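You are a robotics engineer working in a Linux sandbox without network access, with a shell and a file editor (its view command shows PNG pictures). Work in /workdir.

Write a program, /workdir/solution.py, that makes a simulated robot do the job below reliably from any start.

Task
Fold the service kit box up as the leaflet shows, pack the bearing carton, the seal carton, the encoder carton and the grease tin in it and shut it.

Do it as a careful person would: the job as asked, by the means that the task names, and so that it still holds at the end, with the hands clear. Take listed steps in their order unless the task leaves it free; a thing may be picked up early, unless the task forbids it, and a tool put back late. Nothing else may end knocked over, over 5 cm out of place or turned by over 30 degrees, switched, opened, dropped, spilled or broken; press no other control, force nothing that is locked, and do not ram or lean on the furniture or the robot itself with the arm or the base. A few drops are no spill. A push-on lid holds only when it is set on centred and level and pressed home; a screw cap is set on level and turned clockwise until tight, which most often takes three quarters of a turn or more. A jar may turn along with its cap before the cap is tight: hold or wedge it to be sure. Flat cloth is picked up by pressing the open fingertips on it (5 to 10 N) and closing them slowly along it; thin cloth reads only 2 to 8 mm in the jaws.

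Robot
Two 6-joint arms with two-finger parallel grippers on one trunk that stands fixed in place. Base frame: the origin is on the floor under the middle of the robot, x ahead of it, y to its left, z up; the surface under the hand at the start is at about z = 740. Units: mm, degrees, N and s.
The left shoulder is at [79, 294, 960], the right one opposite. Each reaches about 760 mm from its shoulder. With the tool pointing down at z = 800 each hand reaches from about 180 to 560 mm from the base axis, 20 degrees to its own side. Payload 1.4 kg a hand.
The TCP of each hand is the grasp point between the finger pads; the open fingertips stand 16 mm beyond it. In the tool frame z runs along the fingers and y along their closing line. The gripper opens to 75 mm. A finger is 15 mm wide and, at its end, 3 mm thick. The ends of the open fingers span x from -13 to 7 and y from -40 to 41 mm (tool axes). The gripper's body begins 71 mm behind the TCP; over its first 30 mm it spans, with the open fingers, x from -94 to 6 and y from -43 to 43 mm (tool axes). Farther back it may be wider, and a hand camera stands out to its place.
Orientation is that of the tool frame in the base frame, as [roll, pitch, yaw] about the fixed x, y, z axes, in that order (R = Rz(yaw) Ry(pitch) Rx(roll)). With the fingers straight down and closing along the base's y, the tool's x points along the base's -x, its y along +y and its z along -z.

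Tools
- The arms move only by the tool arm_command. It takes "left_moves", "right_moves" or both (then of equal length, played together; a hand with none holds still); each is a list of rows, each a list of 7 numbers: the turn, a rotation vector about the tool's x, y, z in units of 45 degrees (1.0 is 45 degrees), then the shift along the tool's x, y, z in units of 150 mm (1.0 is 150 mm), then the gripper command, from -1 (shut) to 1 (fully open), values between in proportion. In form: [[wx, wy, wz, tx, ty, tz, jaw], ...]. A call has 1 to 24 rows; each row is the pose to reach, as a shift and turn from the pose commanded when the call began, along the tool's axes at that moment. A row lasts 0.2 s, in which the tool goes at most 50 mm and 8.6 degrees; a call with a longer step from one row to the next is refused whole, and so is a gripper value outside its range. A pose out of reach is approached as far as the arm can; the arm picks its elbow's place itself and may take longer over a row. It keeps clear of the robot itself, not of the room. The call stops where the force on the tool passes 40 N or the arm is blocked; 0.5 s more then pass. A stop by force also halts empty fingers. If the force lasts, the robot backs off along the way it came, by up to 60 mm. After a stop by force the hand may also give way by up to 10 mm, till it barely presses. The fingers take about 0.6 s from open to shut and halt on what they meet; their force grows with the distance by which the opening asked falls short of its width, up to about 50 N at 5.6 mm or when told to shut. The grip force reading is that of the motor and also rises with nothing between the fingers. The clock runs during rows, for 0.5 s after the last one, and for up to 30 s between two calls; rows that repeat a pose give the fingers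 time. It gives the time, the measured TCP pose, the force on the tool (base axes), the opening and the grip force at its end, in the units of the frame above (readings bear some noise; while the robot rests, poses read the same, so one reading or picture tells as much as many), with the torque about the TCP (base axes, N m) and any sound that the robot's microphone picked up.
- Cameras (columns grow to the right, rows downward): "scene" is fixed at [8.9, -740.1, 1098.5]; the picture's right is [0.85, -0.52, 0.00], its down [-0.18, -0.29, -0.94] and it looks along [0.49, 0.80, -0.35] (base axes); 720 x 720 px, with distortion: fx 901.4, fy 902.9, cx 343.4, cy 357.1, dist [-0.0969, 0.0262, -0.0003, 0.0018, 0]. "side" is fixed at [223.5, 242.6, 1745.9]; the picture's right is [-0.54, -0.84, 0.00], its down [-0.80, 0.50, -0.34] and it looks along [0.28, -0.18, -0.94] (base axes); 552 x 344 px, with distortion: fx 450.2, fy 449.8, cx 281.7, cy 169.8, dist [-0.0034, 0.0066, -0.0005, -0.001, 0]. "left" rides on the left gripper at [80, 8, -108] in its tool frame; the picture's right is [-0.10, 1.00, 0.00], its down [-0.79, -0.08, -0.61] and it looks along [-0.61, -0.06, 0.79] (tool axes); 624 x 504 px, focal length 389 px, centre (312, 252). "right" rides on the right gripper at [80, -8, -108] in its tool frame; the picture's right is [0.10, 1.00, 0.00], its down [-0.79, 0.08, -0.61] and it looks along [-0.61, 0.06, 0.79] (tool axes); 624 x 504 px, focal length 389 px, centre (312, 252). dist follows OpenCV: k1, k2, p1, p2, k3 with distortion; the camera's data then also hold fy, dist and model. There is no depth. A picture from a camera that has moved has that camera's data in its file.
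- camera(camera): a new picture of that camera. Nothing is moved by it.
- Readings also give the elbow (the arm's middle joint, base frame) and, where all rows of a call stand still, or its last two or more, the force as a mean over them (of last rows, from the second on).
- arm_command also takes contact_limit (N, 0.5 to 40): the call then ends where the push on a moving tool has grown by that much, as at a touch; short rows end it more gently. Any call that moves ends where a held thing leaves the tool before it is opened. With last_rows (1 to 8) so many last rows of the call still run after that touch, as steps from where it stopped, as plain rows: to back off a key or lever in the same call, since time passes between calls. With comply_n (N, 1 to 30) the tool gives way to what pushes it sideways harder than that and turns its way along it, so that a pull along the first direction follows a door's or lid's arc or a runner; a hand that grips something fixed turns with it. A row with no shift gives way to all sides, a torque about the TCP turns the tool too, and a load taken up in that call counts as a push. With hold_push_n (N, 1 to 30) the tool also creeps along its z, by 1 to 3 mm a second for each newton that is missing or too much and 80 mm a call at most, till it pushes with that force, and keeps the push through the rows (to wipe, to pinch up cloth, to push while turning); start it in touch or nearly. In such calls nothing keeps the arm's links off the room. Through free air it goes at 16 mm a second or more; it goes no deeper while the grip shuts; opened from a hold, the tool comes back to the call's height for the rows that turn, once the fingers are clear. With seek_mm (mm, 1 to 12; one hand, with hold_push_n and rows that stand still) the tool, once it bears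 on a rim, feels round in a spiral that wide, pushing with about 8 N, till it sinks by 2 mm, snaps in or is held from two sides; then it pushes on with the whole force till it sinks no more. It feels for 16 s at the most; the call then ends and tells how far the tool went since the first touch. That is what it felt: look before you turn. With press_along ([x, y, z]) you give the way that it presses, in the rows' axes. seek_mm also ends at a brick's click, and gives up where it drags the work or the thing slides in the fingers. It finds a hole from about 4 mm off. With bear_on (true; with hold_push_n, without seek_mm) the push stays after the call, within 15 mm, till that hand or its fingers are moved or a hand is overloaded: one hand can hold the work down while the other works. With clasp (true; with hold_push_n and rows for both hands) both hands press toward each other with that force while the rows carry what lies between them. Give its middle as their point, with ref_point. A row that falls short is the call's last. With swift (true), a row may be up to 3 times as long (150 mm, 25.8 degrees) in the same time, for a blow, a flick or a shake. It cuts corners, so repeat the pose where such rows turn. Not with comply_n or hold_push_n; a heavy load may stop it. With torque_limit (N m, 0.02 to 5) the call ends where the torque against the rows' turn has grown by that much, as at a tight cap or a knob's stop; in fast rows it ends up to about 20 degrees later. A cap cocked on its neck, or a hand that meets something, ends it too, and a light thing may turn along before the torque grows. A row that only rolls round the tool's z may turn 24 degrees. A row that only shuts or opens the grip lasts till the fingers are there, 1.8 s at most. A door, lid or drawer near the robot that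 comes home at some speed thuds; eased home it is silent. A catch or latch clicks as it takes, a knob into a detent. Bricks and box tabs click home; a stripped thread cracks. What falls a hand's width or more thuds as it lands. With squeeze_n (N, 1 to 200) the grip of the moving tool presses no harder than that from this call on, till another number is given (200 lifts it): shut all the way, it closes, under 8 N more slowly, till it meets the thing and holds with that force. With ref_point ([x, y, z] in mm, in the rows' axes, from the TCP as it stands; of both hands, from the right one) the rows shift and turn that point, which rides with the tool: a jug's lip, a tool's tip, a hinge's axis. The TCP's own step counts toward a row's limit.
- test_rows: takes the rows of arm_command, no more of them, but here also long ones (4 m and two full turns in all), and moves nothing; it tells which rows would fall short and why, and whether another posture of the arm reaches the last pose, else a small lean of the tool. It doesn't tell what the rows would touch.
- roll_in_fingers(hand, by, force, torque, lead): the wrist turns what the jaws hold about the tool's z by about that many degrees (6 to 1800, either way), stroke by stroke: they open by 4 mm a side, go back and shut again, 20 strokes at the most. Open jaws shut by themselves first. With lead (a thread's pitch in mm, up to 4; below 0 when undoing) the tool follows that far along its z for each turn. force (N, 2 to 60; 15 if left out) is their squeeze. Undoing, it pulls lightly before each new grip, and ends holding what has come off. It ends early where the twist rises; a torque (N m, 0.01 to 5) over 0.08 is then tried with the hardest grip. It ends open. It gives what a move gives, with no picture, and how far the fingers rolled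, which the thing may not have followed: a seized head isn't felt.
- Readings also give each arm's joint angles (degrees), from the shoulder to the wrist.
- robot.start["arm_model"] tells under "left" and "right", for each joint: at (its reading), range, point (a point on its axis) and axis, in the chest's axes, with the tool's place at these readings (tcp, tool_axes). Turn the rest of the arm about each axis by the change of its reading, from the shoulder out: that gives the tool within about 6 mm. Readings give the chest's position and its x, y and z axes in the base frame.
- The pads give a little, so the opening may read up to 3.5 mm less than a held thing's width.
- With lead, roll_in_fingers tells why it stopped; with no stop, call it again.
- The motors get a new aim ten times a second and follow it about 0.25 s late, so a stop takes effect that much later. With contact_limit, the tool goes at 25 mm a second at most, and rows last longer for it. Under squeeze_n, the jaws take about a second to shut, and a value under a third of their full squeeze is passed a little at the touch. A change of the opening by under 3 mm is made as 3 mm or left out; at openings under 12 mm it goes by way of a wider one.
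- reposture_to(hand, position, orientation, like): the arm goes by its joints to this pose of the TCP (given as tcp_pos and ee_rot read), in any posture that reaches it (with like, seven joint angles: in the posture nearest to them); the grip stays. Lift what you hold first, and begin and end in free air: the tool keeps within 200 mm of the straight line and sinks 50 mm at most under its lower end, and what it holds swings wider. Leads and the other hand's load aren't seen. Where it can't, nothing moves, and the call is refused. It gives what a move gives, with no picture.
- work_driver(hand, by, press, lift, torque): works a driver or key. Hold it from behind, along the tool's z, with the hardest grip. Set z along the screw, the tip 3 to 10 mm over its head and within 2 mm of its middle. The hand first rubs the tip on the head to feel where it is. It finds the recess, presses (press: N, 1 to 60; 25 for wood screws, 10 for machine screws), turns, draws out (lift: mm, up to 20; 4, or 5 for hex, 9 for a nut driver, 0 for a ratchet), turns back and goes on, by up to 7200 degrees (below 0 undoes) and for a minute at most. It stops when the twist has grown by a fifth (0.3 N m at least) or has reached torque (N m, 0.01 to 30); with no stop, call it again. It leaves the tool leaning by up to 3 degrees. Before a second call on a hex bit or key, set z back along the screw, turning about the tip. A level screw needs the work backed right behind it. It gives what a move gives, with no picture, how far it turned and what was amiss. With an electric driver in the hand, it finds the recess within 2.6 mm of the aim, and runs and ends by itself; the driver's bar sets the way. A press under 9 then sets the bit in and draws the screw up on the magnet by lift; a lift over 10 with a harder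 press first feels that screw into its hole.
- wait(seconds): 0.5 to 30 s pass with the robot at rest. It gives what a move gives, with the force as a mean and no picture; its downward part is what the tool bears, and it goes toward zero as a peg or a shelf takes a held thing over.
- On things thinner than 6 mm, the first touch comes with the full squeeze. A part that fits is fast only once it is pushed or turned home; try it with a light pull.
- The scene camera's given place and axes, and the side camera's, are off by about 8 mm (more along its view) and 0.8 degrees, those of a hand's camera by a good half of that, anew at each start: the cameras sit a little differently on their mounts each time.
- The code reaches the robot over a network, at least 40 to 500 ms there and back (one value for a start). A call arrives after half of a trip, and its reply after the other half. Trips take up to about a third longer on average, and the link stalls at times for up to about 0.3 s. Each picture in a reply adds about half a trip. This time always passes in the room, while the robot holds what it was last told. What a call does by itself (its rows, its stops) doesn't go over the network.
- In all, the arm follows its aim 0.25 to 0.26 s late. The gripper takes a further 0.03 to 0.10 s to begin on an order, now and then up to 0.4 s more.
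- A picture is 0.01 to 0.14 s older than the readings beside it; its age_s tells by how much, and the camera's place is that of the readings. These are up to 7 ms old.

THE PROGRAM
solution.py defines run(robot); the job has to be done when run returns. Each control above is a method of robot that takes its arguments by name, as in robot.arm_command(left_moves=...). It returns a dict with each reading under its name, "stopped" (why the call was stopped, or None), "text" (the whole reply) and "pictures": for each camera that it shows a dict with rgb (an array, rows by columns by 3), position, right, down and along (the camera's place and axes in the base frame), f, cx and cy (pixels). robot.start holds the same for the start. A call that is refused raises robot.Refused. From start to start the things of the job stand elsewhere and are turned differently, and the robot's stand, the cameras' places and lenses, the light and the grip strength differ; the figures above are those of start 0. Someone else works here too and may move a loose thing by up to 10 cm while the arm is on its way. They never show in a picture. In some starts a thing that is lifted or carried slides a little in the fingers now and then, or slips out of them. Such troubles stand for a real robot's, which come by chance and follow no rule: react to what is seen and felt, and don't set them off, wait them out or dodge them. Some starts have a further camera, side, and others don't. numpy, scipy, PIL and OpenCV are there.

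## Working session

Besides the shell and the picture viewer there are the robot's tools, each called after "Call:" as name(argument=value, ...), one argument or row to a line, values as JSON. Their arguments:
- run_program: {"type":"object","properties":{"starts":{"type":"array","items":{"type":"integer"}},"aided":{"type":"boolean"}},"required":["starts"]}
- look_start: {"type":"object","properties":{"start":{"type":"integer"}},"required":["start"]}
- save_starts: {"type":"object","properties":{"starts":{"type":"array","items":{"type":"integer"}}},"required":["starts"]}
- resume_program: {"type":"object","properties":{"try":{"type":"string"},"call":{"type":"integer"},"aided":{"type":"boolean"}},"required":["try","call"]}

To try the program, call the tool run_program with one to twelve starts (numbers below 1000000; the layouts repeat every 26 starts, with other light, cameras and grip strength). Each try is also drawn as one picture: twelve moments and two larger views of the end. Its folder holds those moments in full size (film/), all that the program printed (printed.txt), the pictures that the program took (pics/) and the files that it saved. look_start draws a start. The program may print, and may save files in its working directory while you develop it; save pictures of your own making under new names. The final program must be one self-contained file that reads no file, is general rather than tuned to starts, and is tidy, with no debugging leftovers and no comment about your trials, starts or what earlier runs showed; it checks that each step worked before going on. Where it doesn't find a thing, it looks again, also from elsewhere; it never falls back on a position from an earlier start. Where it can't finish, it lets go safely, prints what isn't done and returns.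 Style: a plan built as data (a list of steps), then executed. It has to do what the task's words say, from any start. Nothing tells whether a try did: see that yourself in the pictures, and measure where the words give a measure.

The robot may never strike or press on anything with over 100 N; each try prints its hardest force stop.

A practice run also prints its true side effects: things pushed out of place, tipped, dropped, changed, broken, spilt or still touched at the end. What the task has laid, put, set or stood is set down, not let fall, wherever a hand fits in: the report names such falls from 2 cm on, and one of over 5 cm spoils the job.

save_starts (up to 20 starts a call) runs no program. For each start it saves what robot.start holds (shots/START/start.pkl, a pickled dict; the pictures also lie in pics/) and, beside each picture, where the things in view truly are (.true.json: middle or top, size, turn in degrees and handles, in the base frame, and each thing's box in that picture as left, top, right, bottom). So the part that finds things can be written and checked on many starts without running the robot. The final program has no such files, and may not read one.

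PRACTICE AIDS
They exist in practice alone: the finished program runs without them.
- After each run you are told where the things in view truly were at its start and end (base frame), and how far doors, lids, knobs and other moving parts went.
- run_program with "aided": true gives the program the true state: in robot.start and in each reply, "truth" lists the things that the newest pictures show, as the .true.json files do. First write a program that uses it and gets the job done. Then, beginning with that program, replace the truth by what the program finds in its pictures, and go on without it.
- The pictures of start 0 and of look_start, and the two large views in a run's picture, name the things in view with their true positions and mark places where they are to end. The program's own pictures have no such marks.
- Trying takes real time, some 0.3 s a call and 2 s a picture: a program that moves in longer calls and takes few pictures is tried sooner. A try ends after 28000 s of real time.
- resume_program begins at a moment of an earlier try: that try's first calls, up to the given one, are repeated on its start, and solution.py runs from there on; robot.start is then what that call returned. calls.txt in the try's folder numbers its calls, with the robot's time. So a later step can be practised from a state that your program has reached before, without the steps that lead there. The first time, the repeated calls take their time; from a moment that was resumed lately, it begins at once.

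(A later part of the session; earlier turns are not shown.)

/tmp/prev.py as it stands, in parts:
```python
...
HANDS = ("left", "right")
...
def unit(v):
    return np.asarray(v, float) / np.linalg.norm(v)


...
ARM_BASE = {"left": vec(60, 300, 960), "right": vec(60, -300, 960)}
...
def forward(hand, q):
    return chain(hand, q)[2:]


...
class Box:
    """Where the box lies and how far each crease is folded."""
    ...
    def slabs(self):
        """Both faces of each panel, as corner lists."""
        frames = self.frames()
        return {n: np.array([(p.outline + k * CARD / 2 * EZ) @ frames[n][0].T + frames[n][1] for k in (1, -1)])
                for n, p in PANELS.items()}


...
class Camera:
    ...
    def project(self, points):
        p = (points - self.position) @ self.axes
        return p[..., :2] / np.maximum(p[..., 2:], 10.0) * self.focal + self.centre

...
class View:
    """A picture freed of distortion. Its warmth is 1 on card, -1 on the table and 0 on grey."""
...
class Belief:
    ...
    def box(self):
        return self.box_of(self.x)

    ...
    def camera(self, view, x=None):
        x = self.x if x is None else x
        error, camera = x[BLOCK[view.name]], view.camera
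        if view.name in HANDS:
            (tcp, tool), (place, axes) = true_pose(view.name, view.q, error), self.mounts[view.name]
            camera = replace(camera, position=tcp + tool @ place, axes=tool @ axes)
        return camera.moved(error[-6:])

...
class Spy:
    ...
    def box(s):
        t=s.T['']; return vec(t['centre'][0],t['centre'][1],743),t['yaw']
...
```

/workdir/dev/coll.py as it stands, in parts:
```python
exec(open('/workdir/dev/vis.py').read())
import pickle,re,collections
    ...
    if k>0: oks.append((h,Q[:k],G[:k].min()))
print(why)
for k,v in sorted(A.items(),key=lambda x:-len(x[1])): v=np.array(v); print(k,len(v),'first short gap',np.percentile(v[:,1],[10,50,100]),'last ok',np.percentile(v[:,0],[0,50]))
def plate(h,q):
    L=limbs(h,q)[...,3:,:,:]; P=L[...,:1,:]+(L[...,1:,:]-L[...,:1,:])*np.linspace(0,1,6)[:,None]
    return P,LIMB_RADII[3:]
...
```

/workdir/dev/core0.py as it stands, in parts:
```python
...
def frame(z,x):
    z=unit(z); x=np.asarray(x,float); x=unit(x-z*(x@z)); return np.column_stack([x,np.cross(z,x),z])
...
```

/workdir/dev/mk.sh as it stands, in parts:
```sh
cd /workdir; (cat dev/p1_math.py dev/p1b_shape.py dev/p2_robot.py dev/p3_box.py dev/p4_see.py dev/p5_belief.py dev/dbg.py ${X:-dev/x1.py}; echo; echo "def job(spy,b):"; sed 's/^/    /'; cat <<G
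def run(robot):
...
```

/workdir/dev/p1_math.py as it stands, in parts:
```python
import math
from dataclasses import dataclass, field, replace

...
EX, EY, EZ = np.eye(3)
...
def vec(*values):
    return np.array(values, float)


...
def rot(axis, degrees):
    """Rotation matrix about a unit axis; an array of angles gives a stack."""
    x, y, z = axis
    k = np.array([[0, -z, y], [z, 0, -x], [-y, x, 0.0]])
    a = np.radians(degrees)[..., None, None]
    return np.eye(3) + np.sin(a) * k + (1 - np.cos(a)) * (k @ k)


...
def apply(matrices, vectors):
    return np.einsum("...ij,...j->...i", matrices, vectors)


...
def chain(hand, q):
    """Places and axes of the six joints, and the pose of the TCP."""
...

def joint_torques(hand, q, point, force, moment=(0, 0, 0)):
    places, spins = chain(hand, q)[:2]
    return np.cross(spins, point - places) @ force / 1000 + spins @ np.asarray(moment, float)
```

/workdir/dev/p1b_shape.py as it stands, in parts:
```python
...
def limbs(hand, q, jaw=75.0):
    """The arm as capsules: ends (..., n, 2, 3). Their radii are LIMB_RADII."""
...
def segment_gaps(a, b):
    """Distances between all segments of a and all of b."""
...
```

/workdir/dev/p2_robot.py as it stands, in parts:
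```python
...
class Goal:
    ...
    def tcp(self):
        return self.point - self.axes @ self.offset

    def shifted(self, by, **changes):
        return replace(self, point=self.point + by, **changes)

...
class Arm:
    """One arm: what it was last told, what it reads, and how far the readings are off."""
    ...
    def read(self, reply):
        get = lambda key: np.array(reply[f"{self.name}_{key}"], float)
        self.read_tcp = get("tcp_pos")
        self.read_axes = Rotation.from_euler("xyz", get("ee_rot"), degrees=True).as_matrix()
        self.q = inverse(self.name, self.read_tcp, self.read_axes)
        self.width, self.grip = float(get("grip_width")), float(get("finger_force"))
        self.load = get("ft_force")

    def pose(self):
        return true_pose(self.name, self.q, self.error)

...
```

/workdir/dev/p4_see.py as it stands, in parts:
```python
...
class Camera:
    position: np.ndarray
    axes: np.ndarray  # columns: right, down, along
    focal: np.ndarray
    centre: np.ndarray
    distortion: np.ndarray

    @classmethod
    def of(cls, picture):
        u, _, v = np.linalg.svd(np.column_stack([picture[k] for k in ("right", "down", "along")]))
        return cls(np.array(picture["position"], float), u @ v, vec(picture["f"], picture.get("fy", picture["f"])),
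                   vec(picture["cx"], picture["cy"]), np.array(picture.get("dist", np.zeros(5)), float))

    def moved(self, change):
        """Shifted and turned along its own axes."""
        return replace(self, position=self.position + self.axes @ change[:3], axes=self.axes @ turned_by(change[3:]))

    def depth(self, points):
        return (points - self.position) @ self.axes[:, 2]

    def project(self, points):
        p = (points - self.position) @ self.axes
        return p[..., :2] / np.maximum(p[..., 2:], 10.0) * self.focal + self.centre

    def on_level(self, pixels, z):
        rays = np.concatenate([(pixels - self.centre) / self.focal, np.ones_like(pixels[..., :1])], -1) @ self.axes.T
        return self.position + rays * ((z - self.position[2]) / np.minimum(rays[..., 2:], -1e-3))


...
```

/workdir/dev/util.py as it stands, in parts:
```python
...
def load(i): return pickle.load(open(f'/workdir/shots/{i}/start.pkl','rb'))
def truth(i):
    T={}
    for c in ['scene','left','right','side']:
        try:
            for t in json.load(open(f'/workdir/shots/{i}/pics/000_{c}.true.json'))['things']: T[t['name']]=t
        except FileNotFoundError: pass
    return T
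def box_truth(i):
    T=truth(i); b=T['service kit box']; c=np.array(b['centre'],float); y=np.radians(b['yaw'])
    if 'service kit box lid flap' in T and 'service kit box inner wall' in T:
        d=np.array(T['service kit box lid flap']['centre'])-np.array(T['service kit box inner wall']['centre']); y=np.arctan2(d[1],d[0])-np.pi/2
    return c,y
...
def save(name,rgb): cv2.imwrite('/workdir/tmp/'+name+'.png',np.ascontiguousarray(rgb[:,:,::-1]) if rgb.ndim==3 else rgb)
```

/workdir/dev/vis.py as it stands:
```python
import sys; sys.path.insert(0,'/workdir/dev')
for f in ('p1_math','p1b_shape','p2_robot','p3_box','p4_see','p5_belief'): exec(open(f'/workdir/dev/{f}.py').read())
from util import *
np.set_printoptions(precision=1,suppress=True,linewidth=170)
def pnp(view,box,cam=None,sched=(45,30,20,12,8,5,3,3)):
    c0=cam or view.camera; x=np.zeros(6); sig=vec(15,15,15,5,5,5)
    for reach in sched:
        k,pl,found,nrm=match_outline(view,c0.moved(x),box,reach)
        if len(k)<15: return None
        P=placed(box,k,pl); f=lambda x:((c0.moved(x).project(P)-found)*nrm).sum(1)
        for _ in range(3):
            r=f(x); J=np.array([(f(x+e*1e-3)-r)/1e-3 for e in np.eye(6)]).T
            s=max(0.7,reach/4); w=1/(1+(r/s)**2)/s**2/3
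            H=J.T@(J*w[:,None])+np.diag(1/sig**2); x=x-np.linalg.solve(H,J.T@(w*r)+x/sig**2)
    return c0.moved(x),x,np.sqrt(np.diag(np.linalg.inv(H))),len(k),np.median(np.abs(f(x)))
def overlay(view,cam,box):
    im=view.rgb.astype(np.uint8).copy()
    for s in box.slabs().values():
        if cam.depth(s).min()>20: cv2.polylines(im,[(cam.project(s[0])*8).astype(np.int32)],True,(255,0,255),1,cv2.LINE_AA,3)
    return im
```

View /workdir/start0/pics/000_scene.png

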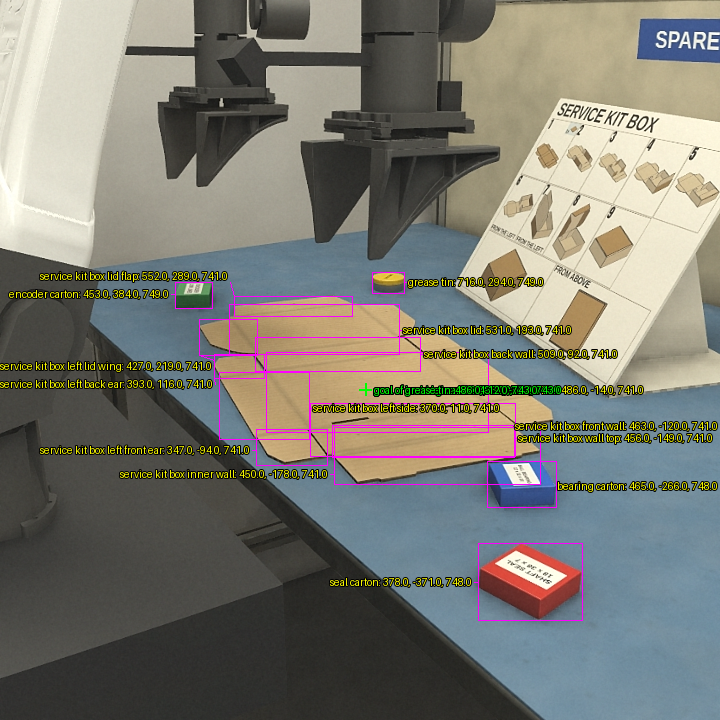

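```bash
cd /workdir; ls tmp | head -80; cat > tmp/lay.py <<'E'
exec(open('/workdir/dev/vis.py').read())
ims=[]
for i in range(26):
    T=truth(i); c,y=box_truth(i); box=Box(c[:2],np.degrees(y))
    im=np.full((330,400,3),255,np.uint8); s=0.33
    px=lambda p:(np.stack([200-np.asarray(p)[...,1]*s,320-np.asarray(p)[...,0]*s],-1)).astype(np.int32)
    for sl in box.slabs().values(): cv2.polylines(im,[px(sl[0])],True,(150,100,0),1)
    for h in HANDS: cv2.circle(im,tuple(px(ARM_BASE[h]).tolist()),int(560*s),(200,200,200),1); cv2.circle(im,tuple(px(ARM_BASE[h]).tolist()),3,(0,0,0),-1)
    col={'bearing':(0,0,255),'seal':(255,0,0),'encoder':(0,150,0),'grease':(200,200,0)}
    row=[]
    for n,t in T.items():
        k=n.split()[0]
        if k in col: cv2.circle(im,tuple(px(t['centre']).tolist()),8,col[k],-1); row.append((k[0],np.round(t['centre'][:2]).astype(int).tolist()))
        if 'leaflet' in n: cv2.circle(im,tuple(px(t['centre']).tolist()),5,(0,0,0),1); row.append(('L',np.round(t['centre'][:2]).astype(int).tolist()))
    cv2.putText(im,str(i),(5,18),0,0.6,(0,0,0),2); ims.append(im)
    print(i,c[:2].round(),round(np.degrees(y)),row)
ims+= [ims[0]*0+255]*4
save('lay',np.vstack([np.hstack(ims[k:k+5]) for k in range(0,30,5)]))
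E
python3 tmp/lay.py
```

```text
022_start17.pkl
022_start43.pkl
a.png
all0.png
all1.png
belief_17.pkl
belief_43.pkl
e.py
leaf19.png
leaf21.png
rect.png
s.png
0 [486. -14.] -12 [('b', [465, -266]), ('s', [378, -371]), ('e', [453, 384]), ('g', [716, 294])]
1 [367. -51.] 17 [('b', [413, -451]), ('s', [423, -371]), ('e', [377, 376]), ('g', [490, 183])]
2 [494. -39.] 17 [('b', [428, -493]), ('s', [619, -381]), ('e', [453, 408]), ('g', [605, 320])]
3 [ 396. -126.] -21 [('b', [249, -349]), ('s', [406, -490]), ('e', [607, 362]), ('g', [323, 404])]
4 [397. 138.] -181 [('b', [406, -265]), ('s', [612, -259]), ('e', [432, 418]), ('g', [567, 480])]
5 [401. -96.] -20 [('b', [651, -328]), ('s', [581, -176]), ('e', [475, 305]), ('g', [389, 347])]
6 [410. -35.] -154 [('b', [491, -432]), ('s', [299, -423]), ('e', [438, 250]), ('g', [317, 313])]
7 [390. -52.] 167 [('b', [421, -436]), ('s', [554, -277]), ('e', [367, 255]), ('g', [455, 322])]
8 [389. -81.] 13 [('b', [468, -325]), ('s', [383, -419]), ('e', [424, 321]), ('g', [627, 139])]
9 [335.  64.] -9 [('b', [356, -274]), ('s', [432, -197]), ('e', [557, 419]), ('g', [493, 567])]
10 [391.  46.] -156 [('b', [677, -140]), ('s', [285, -174]), ('e', [573, 440]), ('g', [453, 411])]
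11 [451.  18.] 0 [('b', [354, -257]), ('s', [552, -266]), ('e', [383, 513]), ('g', [322, 405])]
12 [373.  33.] 2 [('b', [631, -111]), ('s', [333, -304]), ('e', [513, 360]), ('g', [294, 548])]
13 [534.  48.] 25 [('b', [588, -228]), ('s', [730, -265]), ('e', [463, 500]), ('g', [372, 420])]
14 [ 469. -101.] -8 [('b', [482, -379]), ('s', [766, -225]), ('e', [486, 433]), ('g', [501, 300])]
15 [498.  43.] -1 [('b', [551, -224]), ('s', [456, -417]), ('e', [402, 362]), ('g', [523, 475])]
16 [457. -97.] 16 [('b', [314, -314]), ('s', [444, -500]), ('e', [329, 366]), ('g', [468, 282])]
17 [391. -77.] 0 [('b', [302, -438]), ('s', [438, -441]), ('e', [551, 367]), ('g', [265, 311])]
18 [416. -52.] -27 [('b', [467, -306]), ('s', [620, -286]), ('e', [412, 479]), ('g', [404, 397])]
19 [408. -65.] 6 [('b', [395, -310]), ('s', [577, -257]), ('e', [544, 314]), ('g', [342, 326])]
20 [ 460. -165.] 24 [('b', [521, -507]), ('s', [537, -420]), ('e', [372, 332]), ('g', [510, 288])]
21 [ 488. -151.] -8 [('b', [508, -480]), ('s', [431, -436]), ('e', [716, 341]), ('g', [418, 253])]
22 [358. -40.] 14 [('b', [476, -356]), ('s', [366, -389]), ('e', [249, 346]), ('g', [395, 337])]
23 [449.  16.] 37 [('b', [413, -463]), ('s', [473, -262]), ('e', [347, 398]), ('g', [577, 384])]
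24 [431.  89.] -180 [('b', [601, -253]), ('s', [444, -308]), ('e', [487, 438]), ('g', [538, 334])]
25 [457. -28.] 0 [('b', [384, -449]), ('s', [611, -319]), ('e', [603, 352]), ('g', [466, 455])]
```

View /workdir/tmp/lay.png

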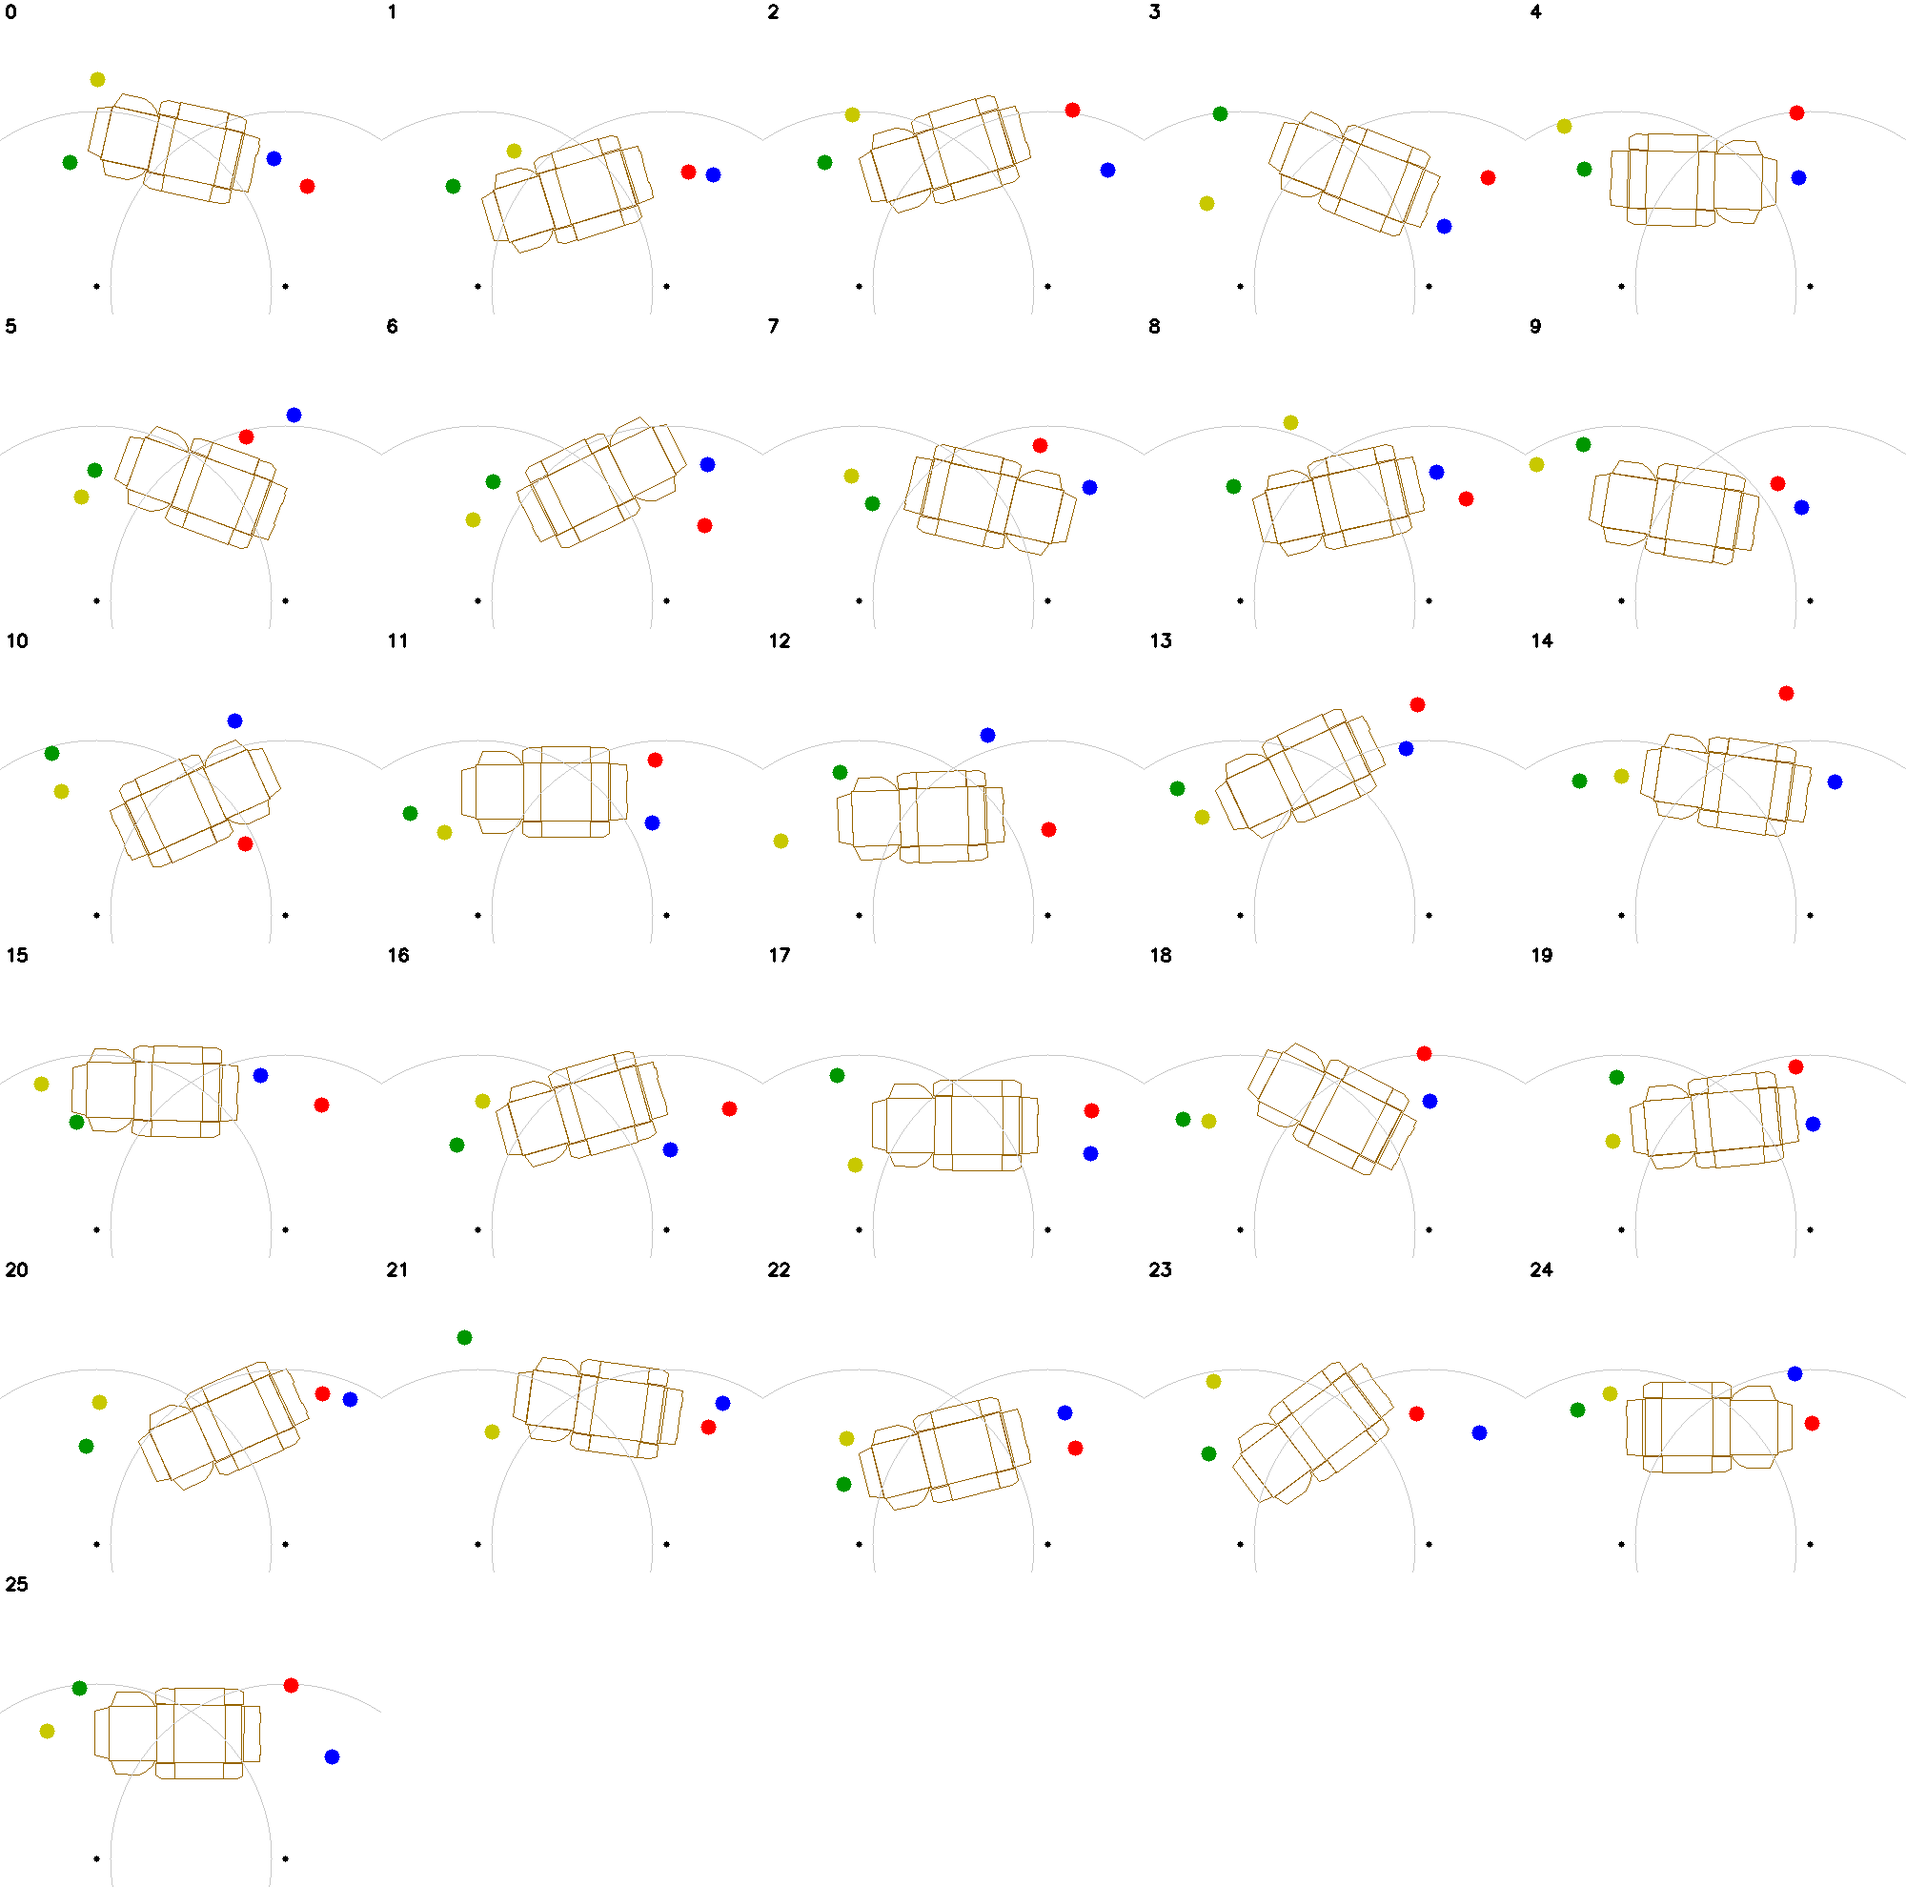

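View /workdir/tmp/leaf21.png

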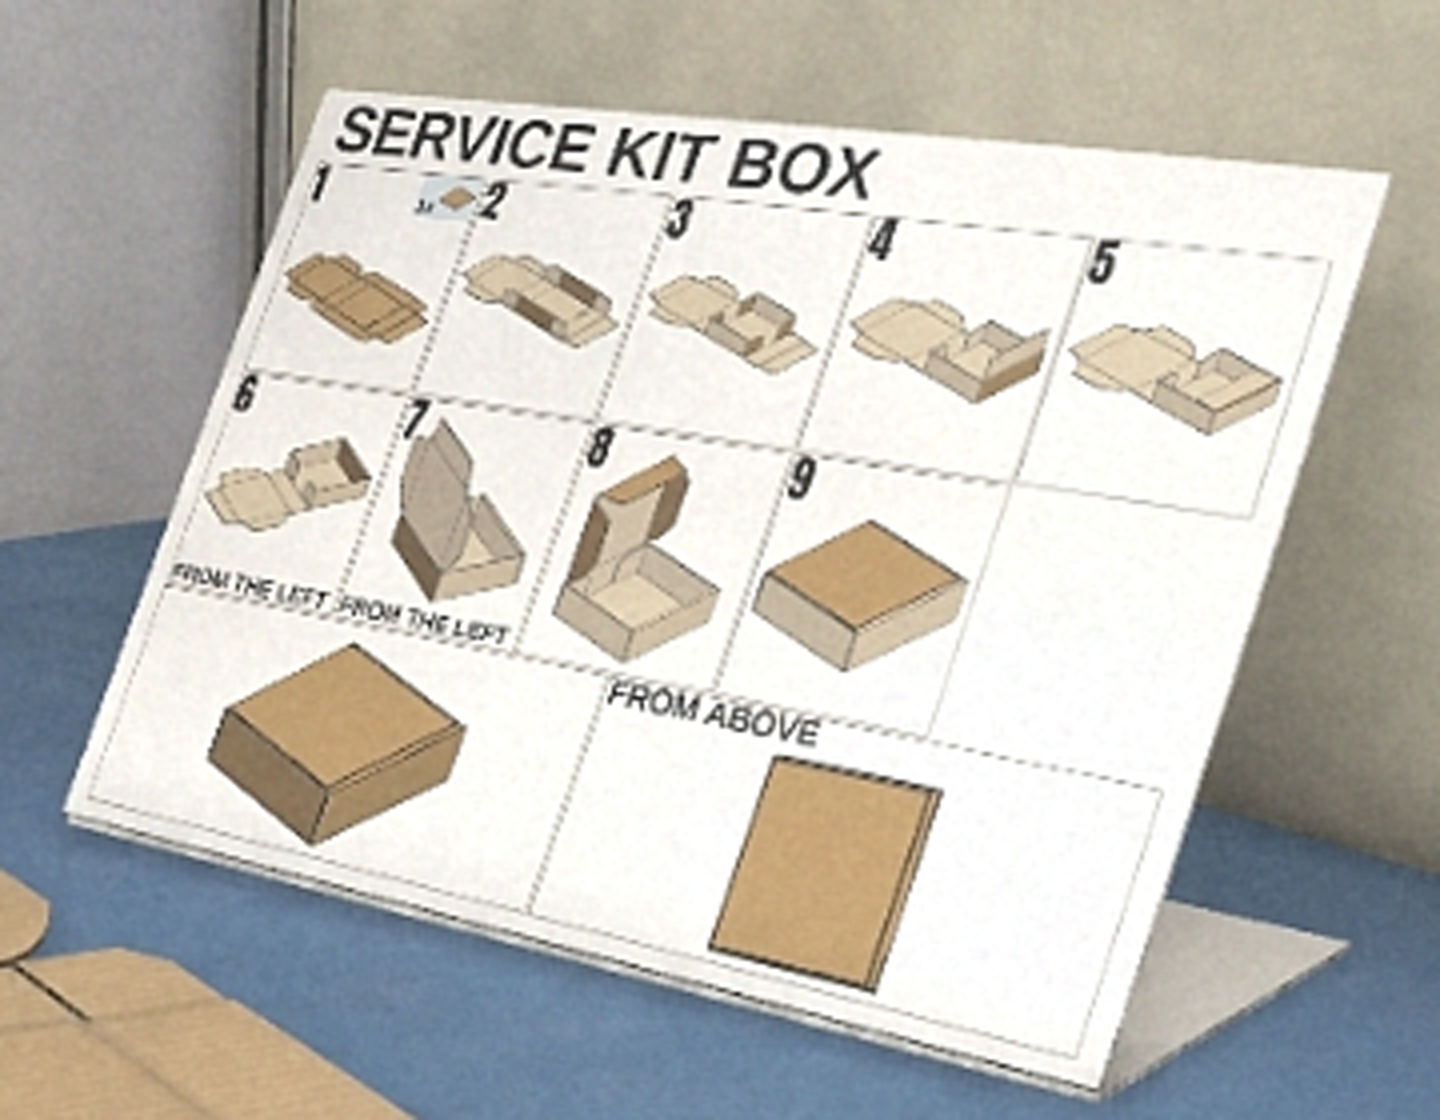

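```bash
cd /workdir; python3 - <<'E'
import json
d=json.load(open('shots/17/pics/000_scene.true.json'))
print([k for k in d])
for t in d['things']: print(t)
E
ls runs; ls runs/028*/
```

```text
['time_s', 'things']
{'name': 'service kit box', 'centre': [391.0, -77.0, 741.0], 'size': [183.0, 163.0, 3.0], 'yaw': 0.0, 'tilt': 0, 'foot_top_z': [740.0, 743.0], 'box': [304, 358, 445, 420]}
{'name': 'bearing carton', 'centre': [302.0, -438.0, 748.0], 'size': [44.0, 44.0, 17.0], 'yaw': 109.0, 'tilt': 0, 'foot_top_z': [740.0, 757.0], 'box': [223, 513, 269, 558]}
{'name': 'service kit box inside', 'top': [391.0, -75.0, 743.0], 'size': [156.0, 126.0], 'yaw': 0.0}
{'name': 'seal carton', 'centre': [438.0, -441.0, 748.0], 'size': [50.0, 46.0, 16.0], 'yaw': -105.0, 'tilt': 0, 'foot_top_z': [740.0, 756.0], 'box': [345, 527, 407, 582]}
{'name': 'encoder carton', 'centre': [551.0, 367.0, 749.0], 'size': [62.0, 46.0, 19.0], 'yaw': 67.0, 'tilt': 0, 'foot_top_z': [740.0, 759.0], 'box': [470, 279, 504, 300]}
{'name': 'grease tin', 'centre': [265.0, 311.0, 749.0], 'size': [46.0, 46.0, 18.0], 'yaw': 45.0, 'tilt': 0, 'foot_top_z': [740.0, 758.0], 'box': [330, 282, 353, 297]}
{'name': 'service kit box left back ear', 'centre': [273.0, 31.0, 741.0], 'handles': [[283.0, 54.0, 741.0]], 'moves': 'turns', 'axis': [1.0, 0.0, 0.0], 'pivot': [272.0, 2.0, 741.0], 'now': 0.0, 'shut_open': [90.0, 0.0], 'box': [297, 342, 334, 359]}
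{'name': 'service kit box left lid wing', 'centre': [284.0, 138.0, 741.0], 'handles': [[267.0, 151.0, 741.0]], 'moves': 'turns', 'axis': [0.0, 1.0, 0.0], 'pivot': [304.0, 135.0, 741.0], 'now': 0.0, 'shut_open': [90.0, 0.0], 'box': [319, 313, 352, 345]}
{'name': 'service kit box back wall', 'centre': [391.0, 31.0, 741.0], 'moves': 'turns', 'axis': [1.0, 0.0, 0.0], 'pivot': [391.0, 5.0, 741.0], 'now': -0.0, 'shut_open': [90.0, 0.0], 'box': [329, 345, 445, 368]}
{'name': 'service kit box left side', 'centre': [272.0, -76.0, 741.0], 'moves': 'turns', 'axis': [0.0, 1.0, 0.0], 'pivot': [299.0, -77.0, 741.0], 'now': 0.0, 'shut_open': [90.0, 0.0], 'box': [269, 356, 328, 408]}
{'name': 'service kit box lid', 'centre': [391.0, 134.0, 741.0], 'moves': 'turns', 'axis': [1.0, 0.0, 0.0], 'pivot': [391.0, 58.0, 741.0], 'now': 0.0, 'shut_open': [90.0, 0.0], 'box': [337, 312, 448, 353]}
{'name': 'service kit box left front ear', 'centre': [272.0, -184.0, 741.0], 'handles': [[283.0, -207.0, 741.0]], 'moves': 'turns', 'axis': [-1.0, 0.0, 0.0], 'pivot': [272.0, -155.0, 741.0], 'now': -0.0, 'shut_open': [90.0, 0.0], 'box': [262, 403, 303, 430]}
{'name': 'service kit box front wall', 'centre': [390.0, -185.0, 741.0], 'moves': 'turns', 'axis': [-1.0, 0.0, 0.0], 'pivot': [390.0, -158.0, 741.0], 'now': -0.0, 'shut_open': [90.0, 0.0], 'box': [295, 408, 438, 442]}
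{'name': 'service kit box wall top', 'centre': [390.0, -215.0, 741.0], 'moves': 'turns', 'axis': [-1.0, 0.0, 0.0], 'pivot': [390.0, -211.0, 741.0], 'now': -0.0, 'shut_open': [90.0, 0.0], 'box': [296, 427, 433, 443]}
{'name': 'service kit box inner wall', 'centre': [390.0, -244.0, 741.0], 'handles': [[390.0, -262.0, 741.0]], 'moves': 'turns', 'axis': [-1.0, 0.0, 0.0], 'pivot': [390.0, -218.0, 741.0], 'now': -0.0, 'shut_open': [90.0, 0.0], 'box': [288, 430, 433, 467]}
{'name': 'service kit box lid flap', 'centre': [391.0, 233.0, 741.0], 'handles': [[391.0, 248.0, 741.0]], 'moves': 'turns', 'axis': [1.0, 0.0, 0.0], 'pivot': [391.0, 211.0, 741.0], 'now': 0.0, 'shut_open': [90.0, 0.0], 'box': [356, 304, 445, 318]}
003_start0
004_start0
005_start25
006_start17
007_start17
008_start17
009_start17
010_start17
011_start17
012_start25
013_start17
014_start17
015_start17
016_start17
017_start17
018_start17
019_start17
020_start17
021_start17
022_start17
022_start43
023_start17
024_start17
025_start17
026_start17
027_start17
028_start17
029_start17
calls.txt
ck_13.pkl
ck_26.pkl
film
film.png
log.pkl
pics
printed.txt
snap_11.pkl
snap_24.pkl
solution.py
trace.txt
```

```bash
cd /workdir; cat > tmp/c2.py <<'E'
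exec(open('/workdir/dev/coll.py').read().split('def plate')[0].replace('print(why)','').split('for k,v in sorted')[0])
print(why)
rows=[]
for h,a,b in Bd:
    L=limbs(h,b); P=L[...,:1,:]+(L[...,1:,:]-L[...,:1,:])*np.linspace(0,1,6)[:,None]
    d=np.hypot(np.maximum(P[3:,:,0]-160,0),np.maximum(np.abs(P[3:,:,2]-890)-30,0))-LIMB_RADII[3:,None]
    i,j=np.unravel_index(d.argmin(),d.shape)
    own=(segment_gaps(L[:2],L[5:])-LIMB_RADII[:2,None]-LIMB_RADII[5:]).min()
    k=np.unravel_index((P[3:,:,0]-LIMB_RADII[3:,None]).argmin(),d.shape)
    rows.append((d.min(),h[0],names[i+3],P[3+i,j].round(),'own',own.round(),'minx',names[k[0]+3],P[3+k[0],k[1]].round(),'tcp',forward(h,b)[0].round()))
rows.sort(key=lambda r:-r[0])
for r in rows[:22]+rows[22::6]: print('%.0f'%r[0],*r[1:])
E
OMP_NUM_THREADS=1 python3 tmp/c2.py
```

```text
Counter({'the arm would meet the other a': 239, 'ok': 216, "the arm would meet the robot's": 84})
48 r f [ 217. -383.  943.] own -4.0 minx cam [ 115. -311. 1003.] tcp [ 240. -339.  920.]
39 l cam [120. 244. 981.] own 10.0 minx cam [120. 244. 981.] tcp [214. 238. 862.]
37 l cam [131. 297. 979.] own -2.0 minx cam [131. 297. 979.] tcp [259. 254. 908.]
33 l f [198. 191. 946.] own -1.0 minx cam [ 111.  278. 1016.] tcp [214. 229. 915.]
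27 r f [ 200. -341.  925.] own 3.0 minx cam [ 124. -289. 1020.] tcp [ 218. -287.  902.]
24 r f [ 197. -219.  876.] own -0.0 minx cam [ 129. -267.  974.] tcp [ 224. -280.  855.]
19 l f [192. 242. 908.] own -3.0 minx cam [ 122.  280. 1024.] tcp [191. 289. 889.]
12 r b1 [189.  58. 856.] own 180.0 minx knu [ 178.   41. 1034.] tcp [280.   4. 818.]
11 r cam [ 153. -278.  953.] own -0.0 minx cam [ 134. -283.  953.] tcp [ 215. -267.  825.]
3 r cam [  94. -354.  945.] own -2.0 minx cam [  94. -354.  945.] tcp [ 216. -301.  871.]
2 r f [ 175. -234.  923.] own -4.0 minx cam [ 116. -301. 1021.] tcp [ 205. -283.  899.]
-0 l cam [159. 163. 942.] own 70.0 minx cam [144. 176. 945.] tcp [195. 142. 805.]
-1 r f [ 172. -294.  870.] own 43.0 minx cam [ 142. -220.  986.] tcp [ 188. -252.  845.]
-1 r b2 [177.  -5. 881.] own 128.0 minx knu [ 160.   16. 1047.] tcp [236. -57. 829.]
-1 r f [172. -55. 861.] own 97.0 minx cam [ 152. -152.  942.] tcp [229. -81. 831.]
-1 r f [ 171. -300.  856.] own 72.0 minx f [ 171. -300.  856.] tcp [ 226. -214.  830.]
-2 l b1 [176.  91. 882.] own 124.0 minx knu [ 154.  144. 1049.] tcp [275. 118. 837.]
-2 l f [171. 273. 883.] own 66.0 minx f [171. 273. 883.] tcp [200. 262. 842.]
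-3 r b1 [175. 210. 883.] own 173.0 minx knu [ 167.  156. 1052.] tcp [261. 164. 827.]
-3 l cam [161. 197. 939.] own 18.0 minx cam [109. 223. 940.] tcp [190. 208. 813.]
-3 l f [170. 219. 861.] own 58.0 minx cam [111. 141. 944.] tcp [212. 170. 834.]
-4 r cam [129.   1. 938.] own 159.0 minx cam [129.   1. 938.] tcp [218.  49. 825.]
-4 r f [168.  46. 859.] own 138.0 minx knu [ 180.  123. 1047.] tcp [228.  26. 828.]
-8 l f [165.  24. 876.] own 125.0 minx f [165.  24. 876.] tcp [202.  22. 841.]
-12 r f [161.  40. 869.] own 174.0 minx knu [ 177.   40. 1068.] tcp [217.  39. 826.]
-13 r f [139. 115. 907.] own 168.0 minx cam [ 63.  22. 949.] tcp [184.  74. 872.]
-13 r f [154. 135. 882.] own 157.0 minx cam [117.  37. 955.] tcp [202. 100. 846.]
-13 l f [102.  10. 913.] own 169.0 minx b1 [ 96. -64. 952.] tcp [163. -45. 864.]
-13 l f [ 157. -172.  873.] own 158.0 minx cam [ 90. -83. 935.] tcp [ 192. -128.  832.]
-15 r cam [153.  39. 927.] own 154.0 minx cam [153.  39. 927.] tcp [193. 110. 799.]
-18 r b2 [156. 176. 917.] own 185.0 minx f [111. 195. 903.] tcp [194. 227. 847.]
-22 r cam [156. -70. 874.] own 188.0 minx cam [156. -70. 874.] tcp [228.  51. 816.]
-22 l cam [  66. -165.  915.] own 180.0 minx cam [  49. -162.  906.] tcp [ 170. -220.  834.]
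```

```bash
cd /workdir; cat > tmp/c3.py <<'E'
exec(open('/workdir/dev/vis.py').read())
ims=[]
for i in (0,3,5,13,20,23):
    s=load(i); p=s['pictures']['scene']; v=View('scene',p,{}); a=Arm('right',s); tcp,R=a.pose()
    c=v.camera.project(tcp-60*R[:,2]-30*R[:,0]).astype(int); im=np.pad(v.rgb,((200,200),(200,200),(0,0)))[c[1]+200-130:c[1]+200+130,c[0]+200-150:c[0]+200+150]
    im=cv2.resize(np.clip(im*2,0,255).astype(np.uint8),None,fx=2,fy=2,interpolation=cv2.INTER_CUBIC); ims.append(im)
    print(i,(R.T@unit(tcp-v.camera.position)).round(2), np.linalg.norm(tcp-v.camera.position)/v.camera.focal[0]/2)
save('a',np.vstack([np.hstack(ims[:3]),np.hstack(ims[3:])]))
E
OMP_NUM_THREADS=1 python3 tmp/c3.py
```

```text
0 [-0.5  0.8  0.2] 0.3799779982993979
3 [0.5 0.8 0.3] 0.6414279465354739
5 [0.3 0.9 0.4] 0.4880686665257471
13 [-0.4  0.9  0.2] 0.9504735961758126
20 [-0.1  0.9  0.3] 0.8370888288415136
23 [-0.2  1.   0.2] 0.4718939679916544
```

View /workdir/tmp/a.png

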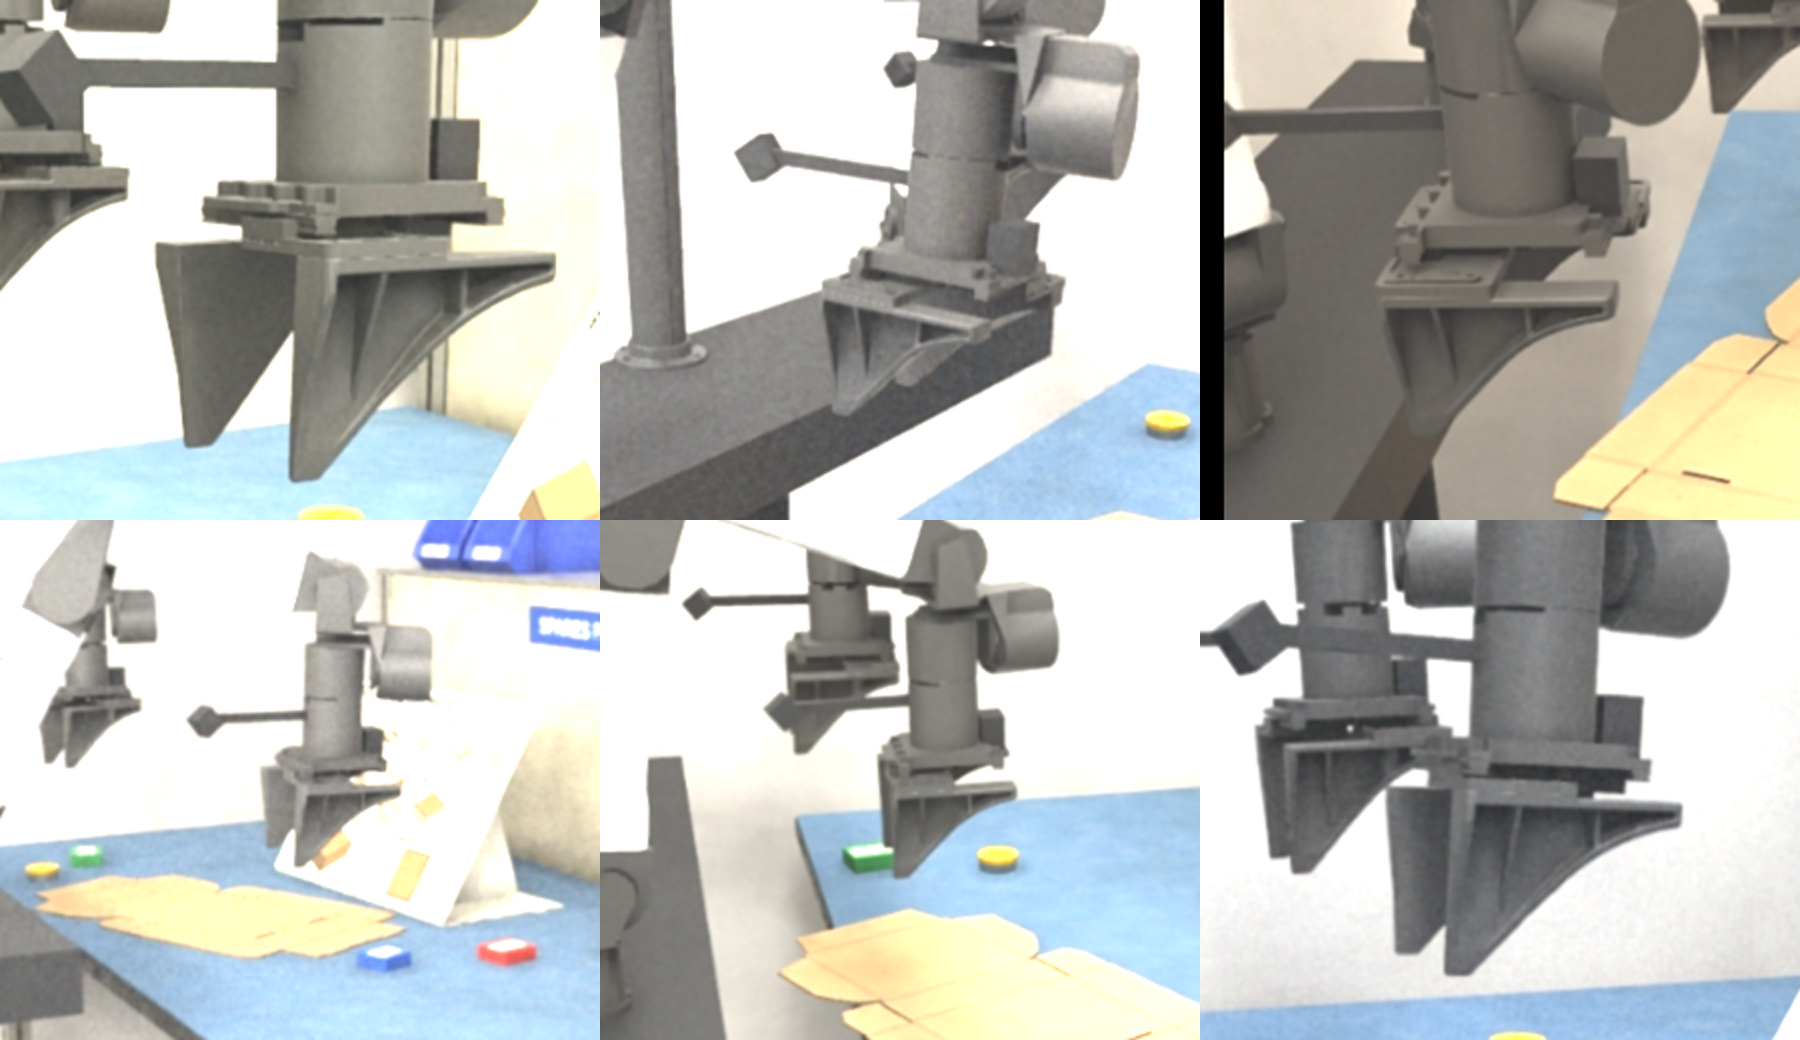

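```bash
cd /workdir; cp dev/p1b_shape.py dev/old_shape.py
python3 - <<'E'
import re
s=open('dev/p1_math.py').read()
s=s.replace("from dataclasses import dataclass, field, replace","from dataclasses import dataclass, field, fields, replace\nfrom itertools import product")
s=s.replace("""def joint_torques(hand, q, point, force, moment=(0, 0, 0)):
    places, spins = chain(hand, q)[:2]
    return np.cross(spins, point - places) @ force / 1000 + spins @ np.asarray(moment, float)""","""def joint_torques(hand, q, point, force, moment):
    places, spins = chain(hand, q)[:2]
    return apply(np.cross(spins, point[..., None, :] - places), force) / 1000 + apply(spins, moment)""")
open('dev/p1_math.py','w').write(s)
s=open('dev/p2_robot.py').read()
s=s.replace("return self.point - self.axes @ self.offset","return self.point - apply(self.axes, self.offset)")
s=s.replace("""    def shifted(self, by, **changes):""","""    @classmethod
    def stack(cls, goals):
        return cls(*(np.array([getattr(g, f.name) for g in goals], float) for f in fields(cls)))

    def slack(self, **changes):
        return replace(self, force=0 * self.force, moment=0 * self.moment, **changes)

    def shifted(self, by, **changes):""")
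open('dev/p2_robot.py','w').write(s)
E
cat > dev/p1b_shape.py <<'E'


# ------------------------------------------------------ the robot's shape
# The arm is a string of balls. Finger and hand balls are given as x, (y,) z, radius in the tool frame.

TIP_BALLS = np.array([(1, 13, 2), (3, 3, 3), (-12, 4, 3), (2, -8, 4), (-22, -6, 4)], float)
FINGER_BALLS = np.array([(1, -19, 5), (-1, -31, 7), (-4, -46, 10), (-36, -18, 5), (-52, -30, 6),
                         (-70, -42, 7), (-87, -48, 8), (-22, -30, 7), (-30, -46, 10), (-55, -48, 9)], float)
HAND_BALLS = np.array([(x, y, -78, 14) for x in (-80, -56, -32, -8) for y in (-30, 0, 30)]
                      + [(-44, 0, z, 32) for z in (-112, -140, -168)]
                      + [(15, 0, -128, 10), (48, 0, -128, 10), (84, 0, -124, 22)], float)
JAW_BALLS = np.array([(x, s, z, r) for group in (TIP_BALLS, FINGER_BALLS) for x, z, r in group for s in (-1, 1)])
RADII = np.r_[JAW_BALLS[:, 3], HAND_BALLS[:, 3], [36] * 3, [30] * 2, [38], [31] * 6, [40] * 2, [35] * 6]
TIPS, FINGERS, HAND, UPPER = np.s_[:10], np.s_[10:30], np.s_[:51], np.s_[-8:]
BEYOND_TIPS, BEYOND_FINGERS, BELOW_ELBOW = np.s_[10:], np.s_[30:], np.s_[:54]


def balls(hand, q, jaw):
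    places, spins, tcp, axes = chain(hand, q)
    shoulder, elbow, knuckle, wrist = (places[..., k, :] for k in (1, 2, 3, 4))
    out = -spins[..., 4, :]
    crank = elbow + rot(EZ, q[..., 0]) @ rot(EY, q[..., 1] + q[..., 2] - 90) @ vec(60, 0, 60)
    tool = np.broadcast_to(np.vstack([JAW_BALLS, HAND_BALLS])[:, :3], q.shape[:-1] + (48, 3)).copy()
    tool[..., :30, 1] *= np.asarray(jaw)[..., None] / 2 + JAW_BALLS[:, 3]
    arm = [wrist + d * out for d in (10, 42, 72)] + [wrist + 60 * out + s * (knuckle - wrist - 60 * out) for s in (0.35, 0.7)]
    arm += [knuckle + s * (crank - knuckle) for s in np.arange(7) / 7] + [crank]
    arm += [elbow + s * (shoulder - elbow) for s in np.arange(7) / 6]
    return np.concatenate([tool @ np.swapaxes(axes, -1, -2) + tcp[..., None, :], np.stack(arm, -2)], -2)


def ball_gaps(a, b, part_a=np.s_[:], part_b=np.s_[:]):
    """The narrowest gap between two strings of balls."""
    a, b = a[..., part_a, :].astype(np.float32), b[..., part_b, :].astype(np.float32)
    squares = (a * a).sum(-1)[..., None] + (b * b).sum(-1)[..., None, :] - 2 * a @ np.swapaxes(b, -1, -2)
    return (np.sqrt(np.maximum(squares, 0)) - (RADII[part_a, None] + RADII[part_b]).astype(np.float32)).min((-1, -2))


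def trunk_gap(points):
    ahead, aside = points[..., BELOW_ELBOW, 0] - 160, np.abs(points[..., BELOW_ELBOW, 2] - 890) - 30
    return (np.hypot(np.maximum(ahead, 0), np.maximum(aside, 0)) - RADII[BELOW_ELBOW]).min(-1)
E
cat > tmp/c4.py <<'E'
exec(open('/workdir/dev/vis.py').read())
import pickle,re
print(len(RADII),balls('left',vec(0,20,80,70,0,0),75).shape)
T=pickle.load(open('/workdir/runs/029_start17/tests.pkl','rb')); A=[];B=[];ok=[]
for h,Q,qo,t in T:
    o='left' if h=='right' else 'right'; m=re.search(r'\(row (\d+): ([^;]*); short by ([\d.]+)',t); k=int(m[1])-1 if m else 24
    P=balls(h,np.array(Q),75); g=ball_gaps(P,balls(o,np.array(qo),75)); tg=trunk_gap(P); og=ball_gaps(P,P,HAND,UPPER)
    if m and k>3:
        if 'other' in m[2]: A.append((g[k-1],g[k]))
        else: B.append((tg[k],og[k]))
    if k>0: ok.append((g[:k].min(),tg[:k].min(),og[:k].min()))
A=np.array(A);B=np.array(B);print(np.percentile(A,[0,10,50,90,97,100],axis=0).T); print(np.sort(B.min(1))[-15:], np.percentile(ok,[0,2,10],axis=0).T)
E
OMP_NUM_THREADS=1 python3 tmp/c4.py
```

```text
68 (68, 3)
[[-35.4 -15.2  -2.5  11.8  18.6  30.1]
 [-36.6 -23.  -11.1   2.8  11.5  17.6]]
[ 1.6  1.6  2.   2.6  2.6  2.7  2.8  3.   3.6  4.6  5.4  5.8  6.5 12.9 13.3] [[-39.8 -24.6 -13.8]
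 [-22.  -22.   -8. ]
 [ -0.3  14.   88.2]]
```

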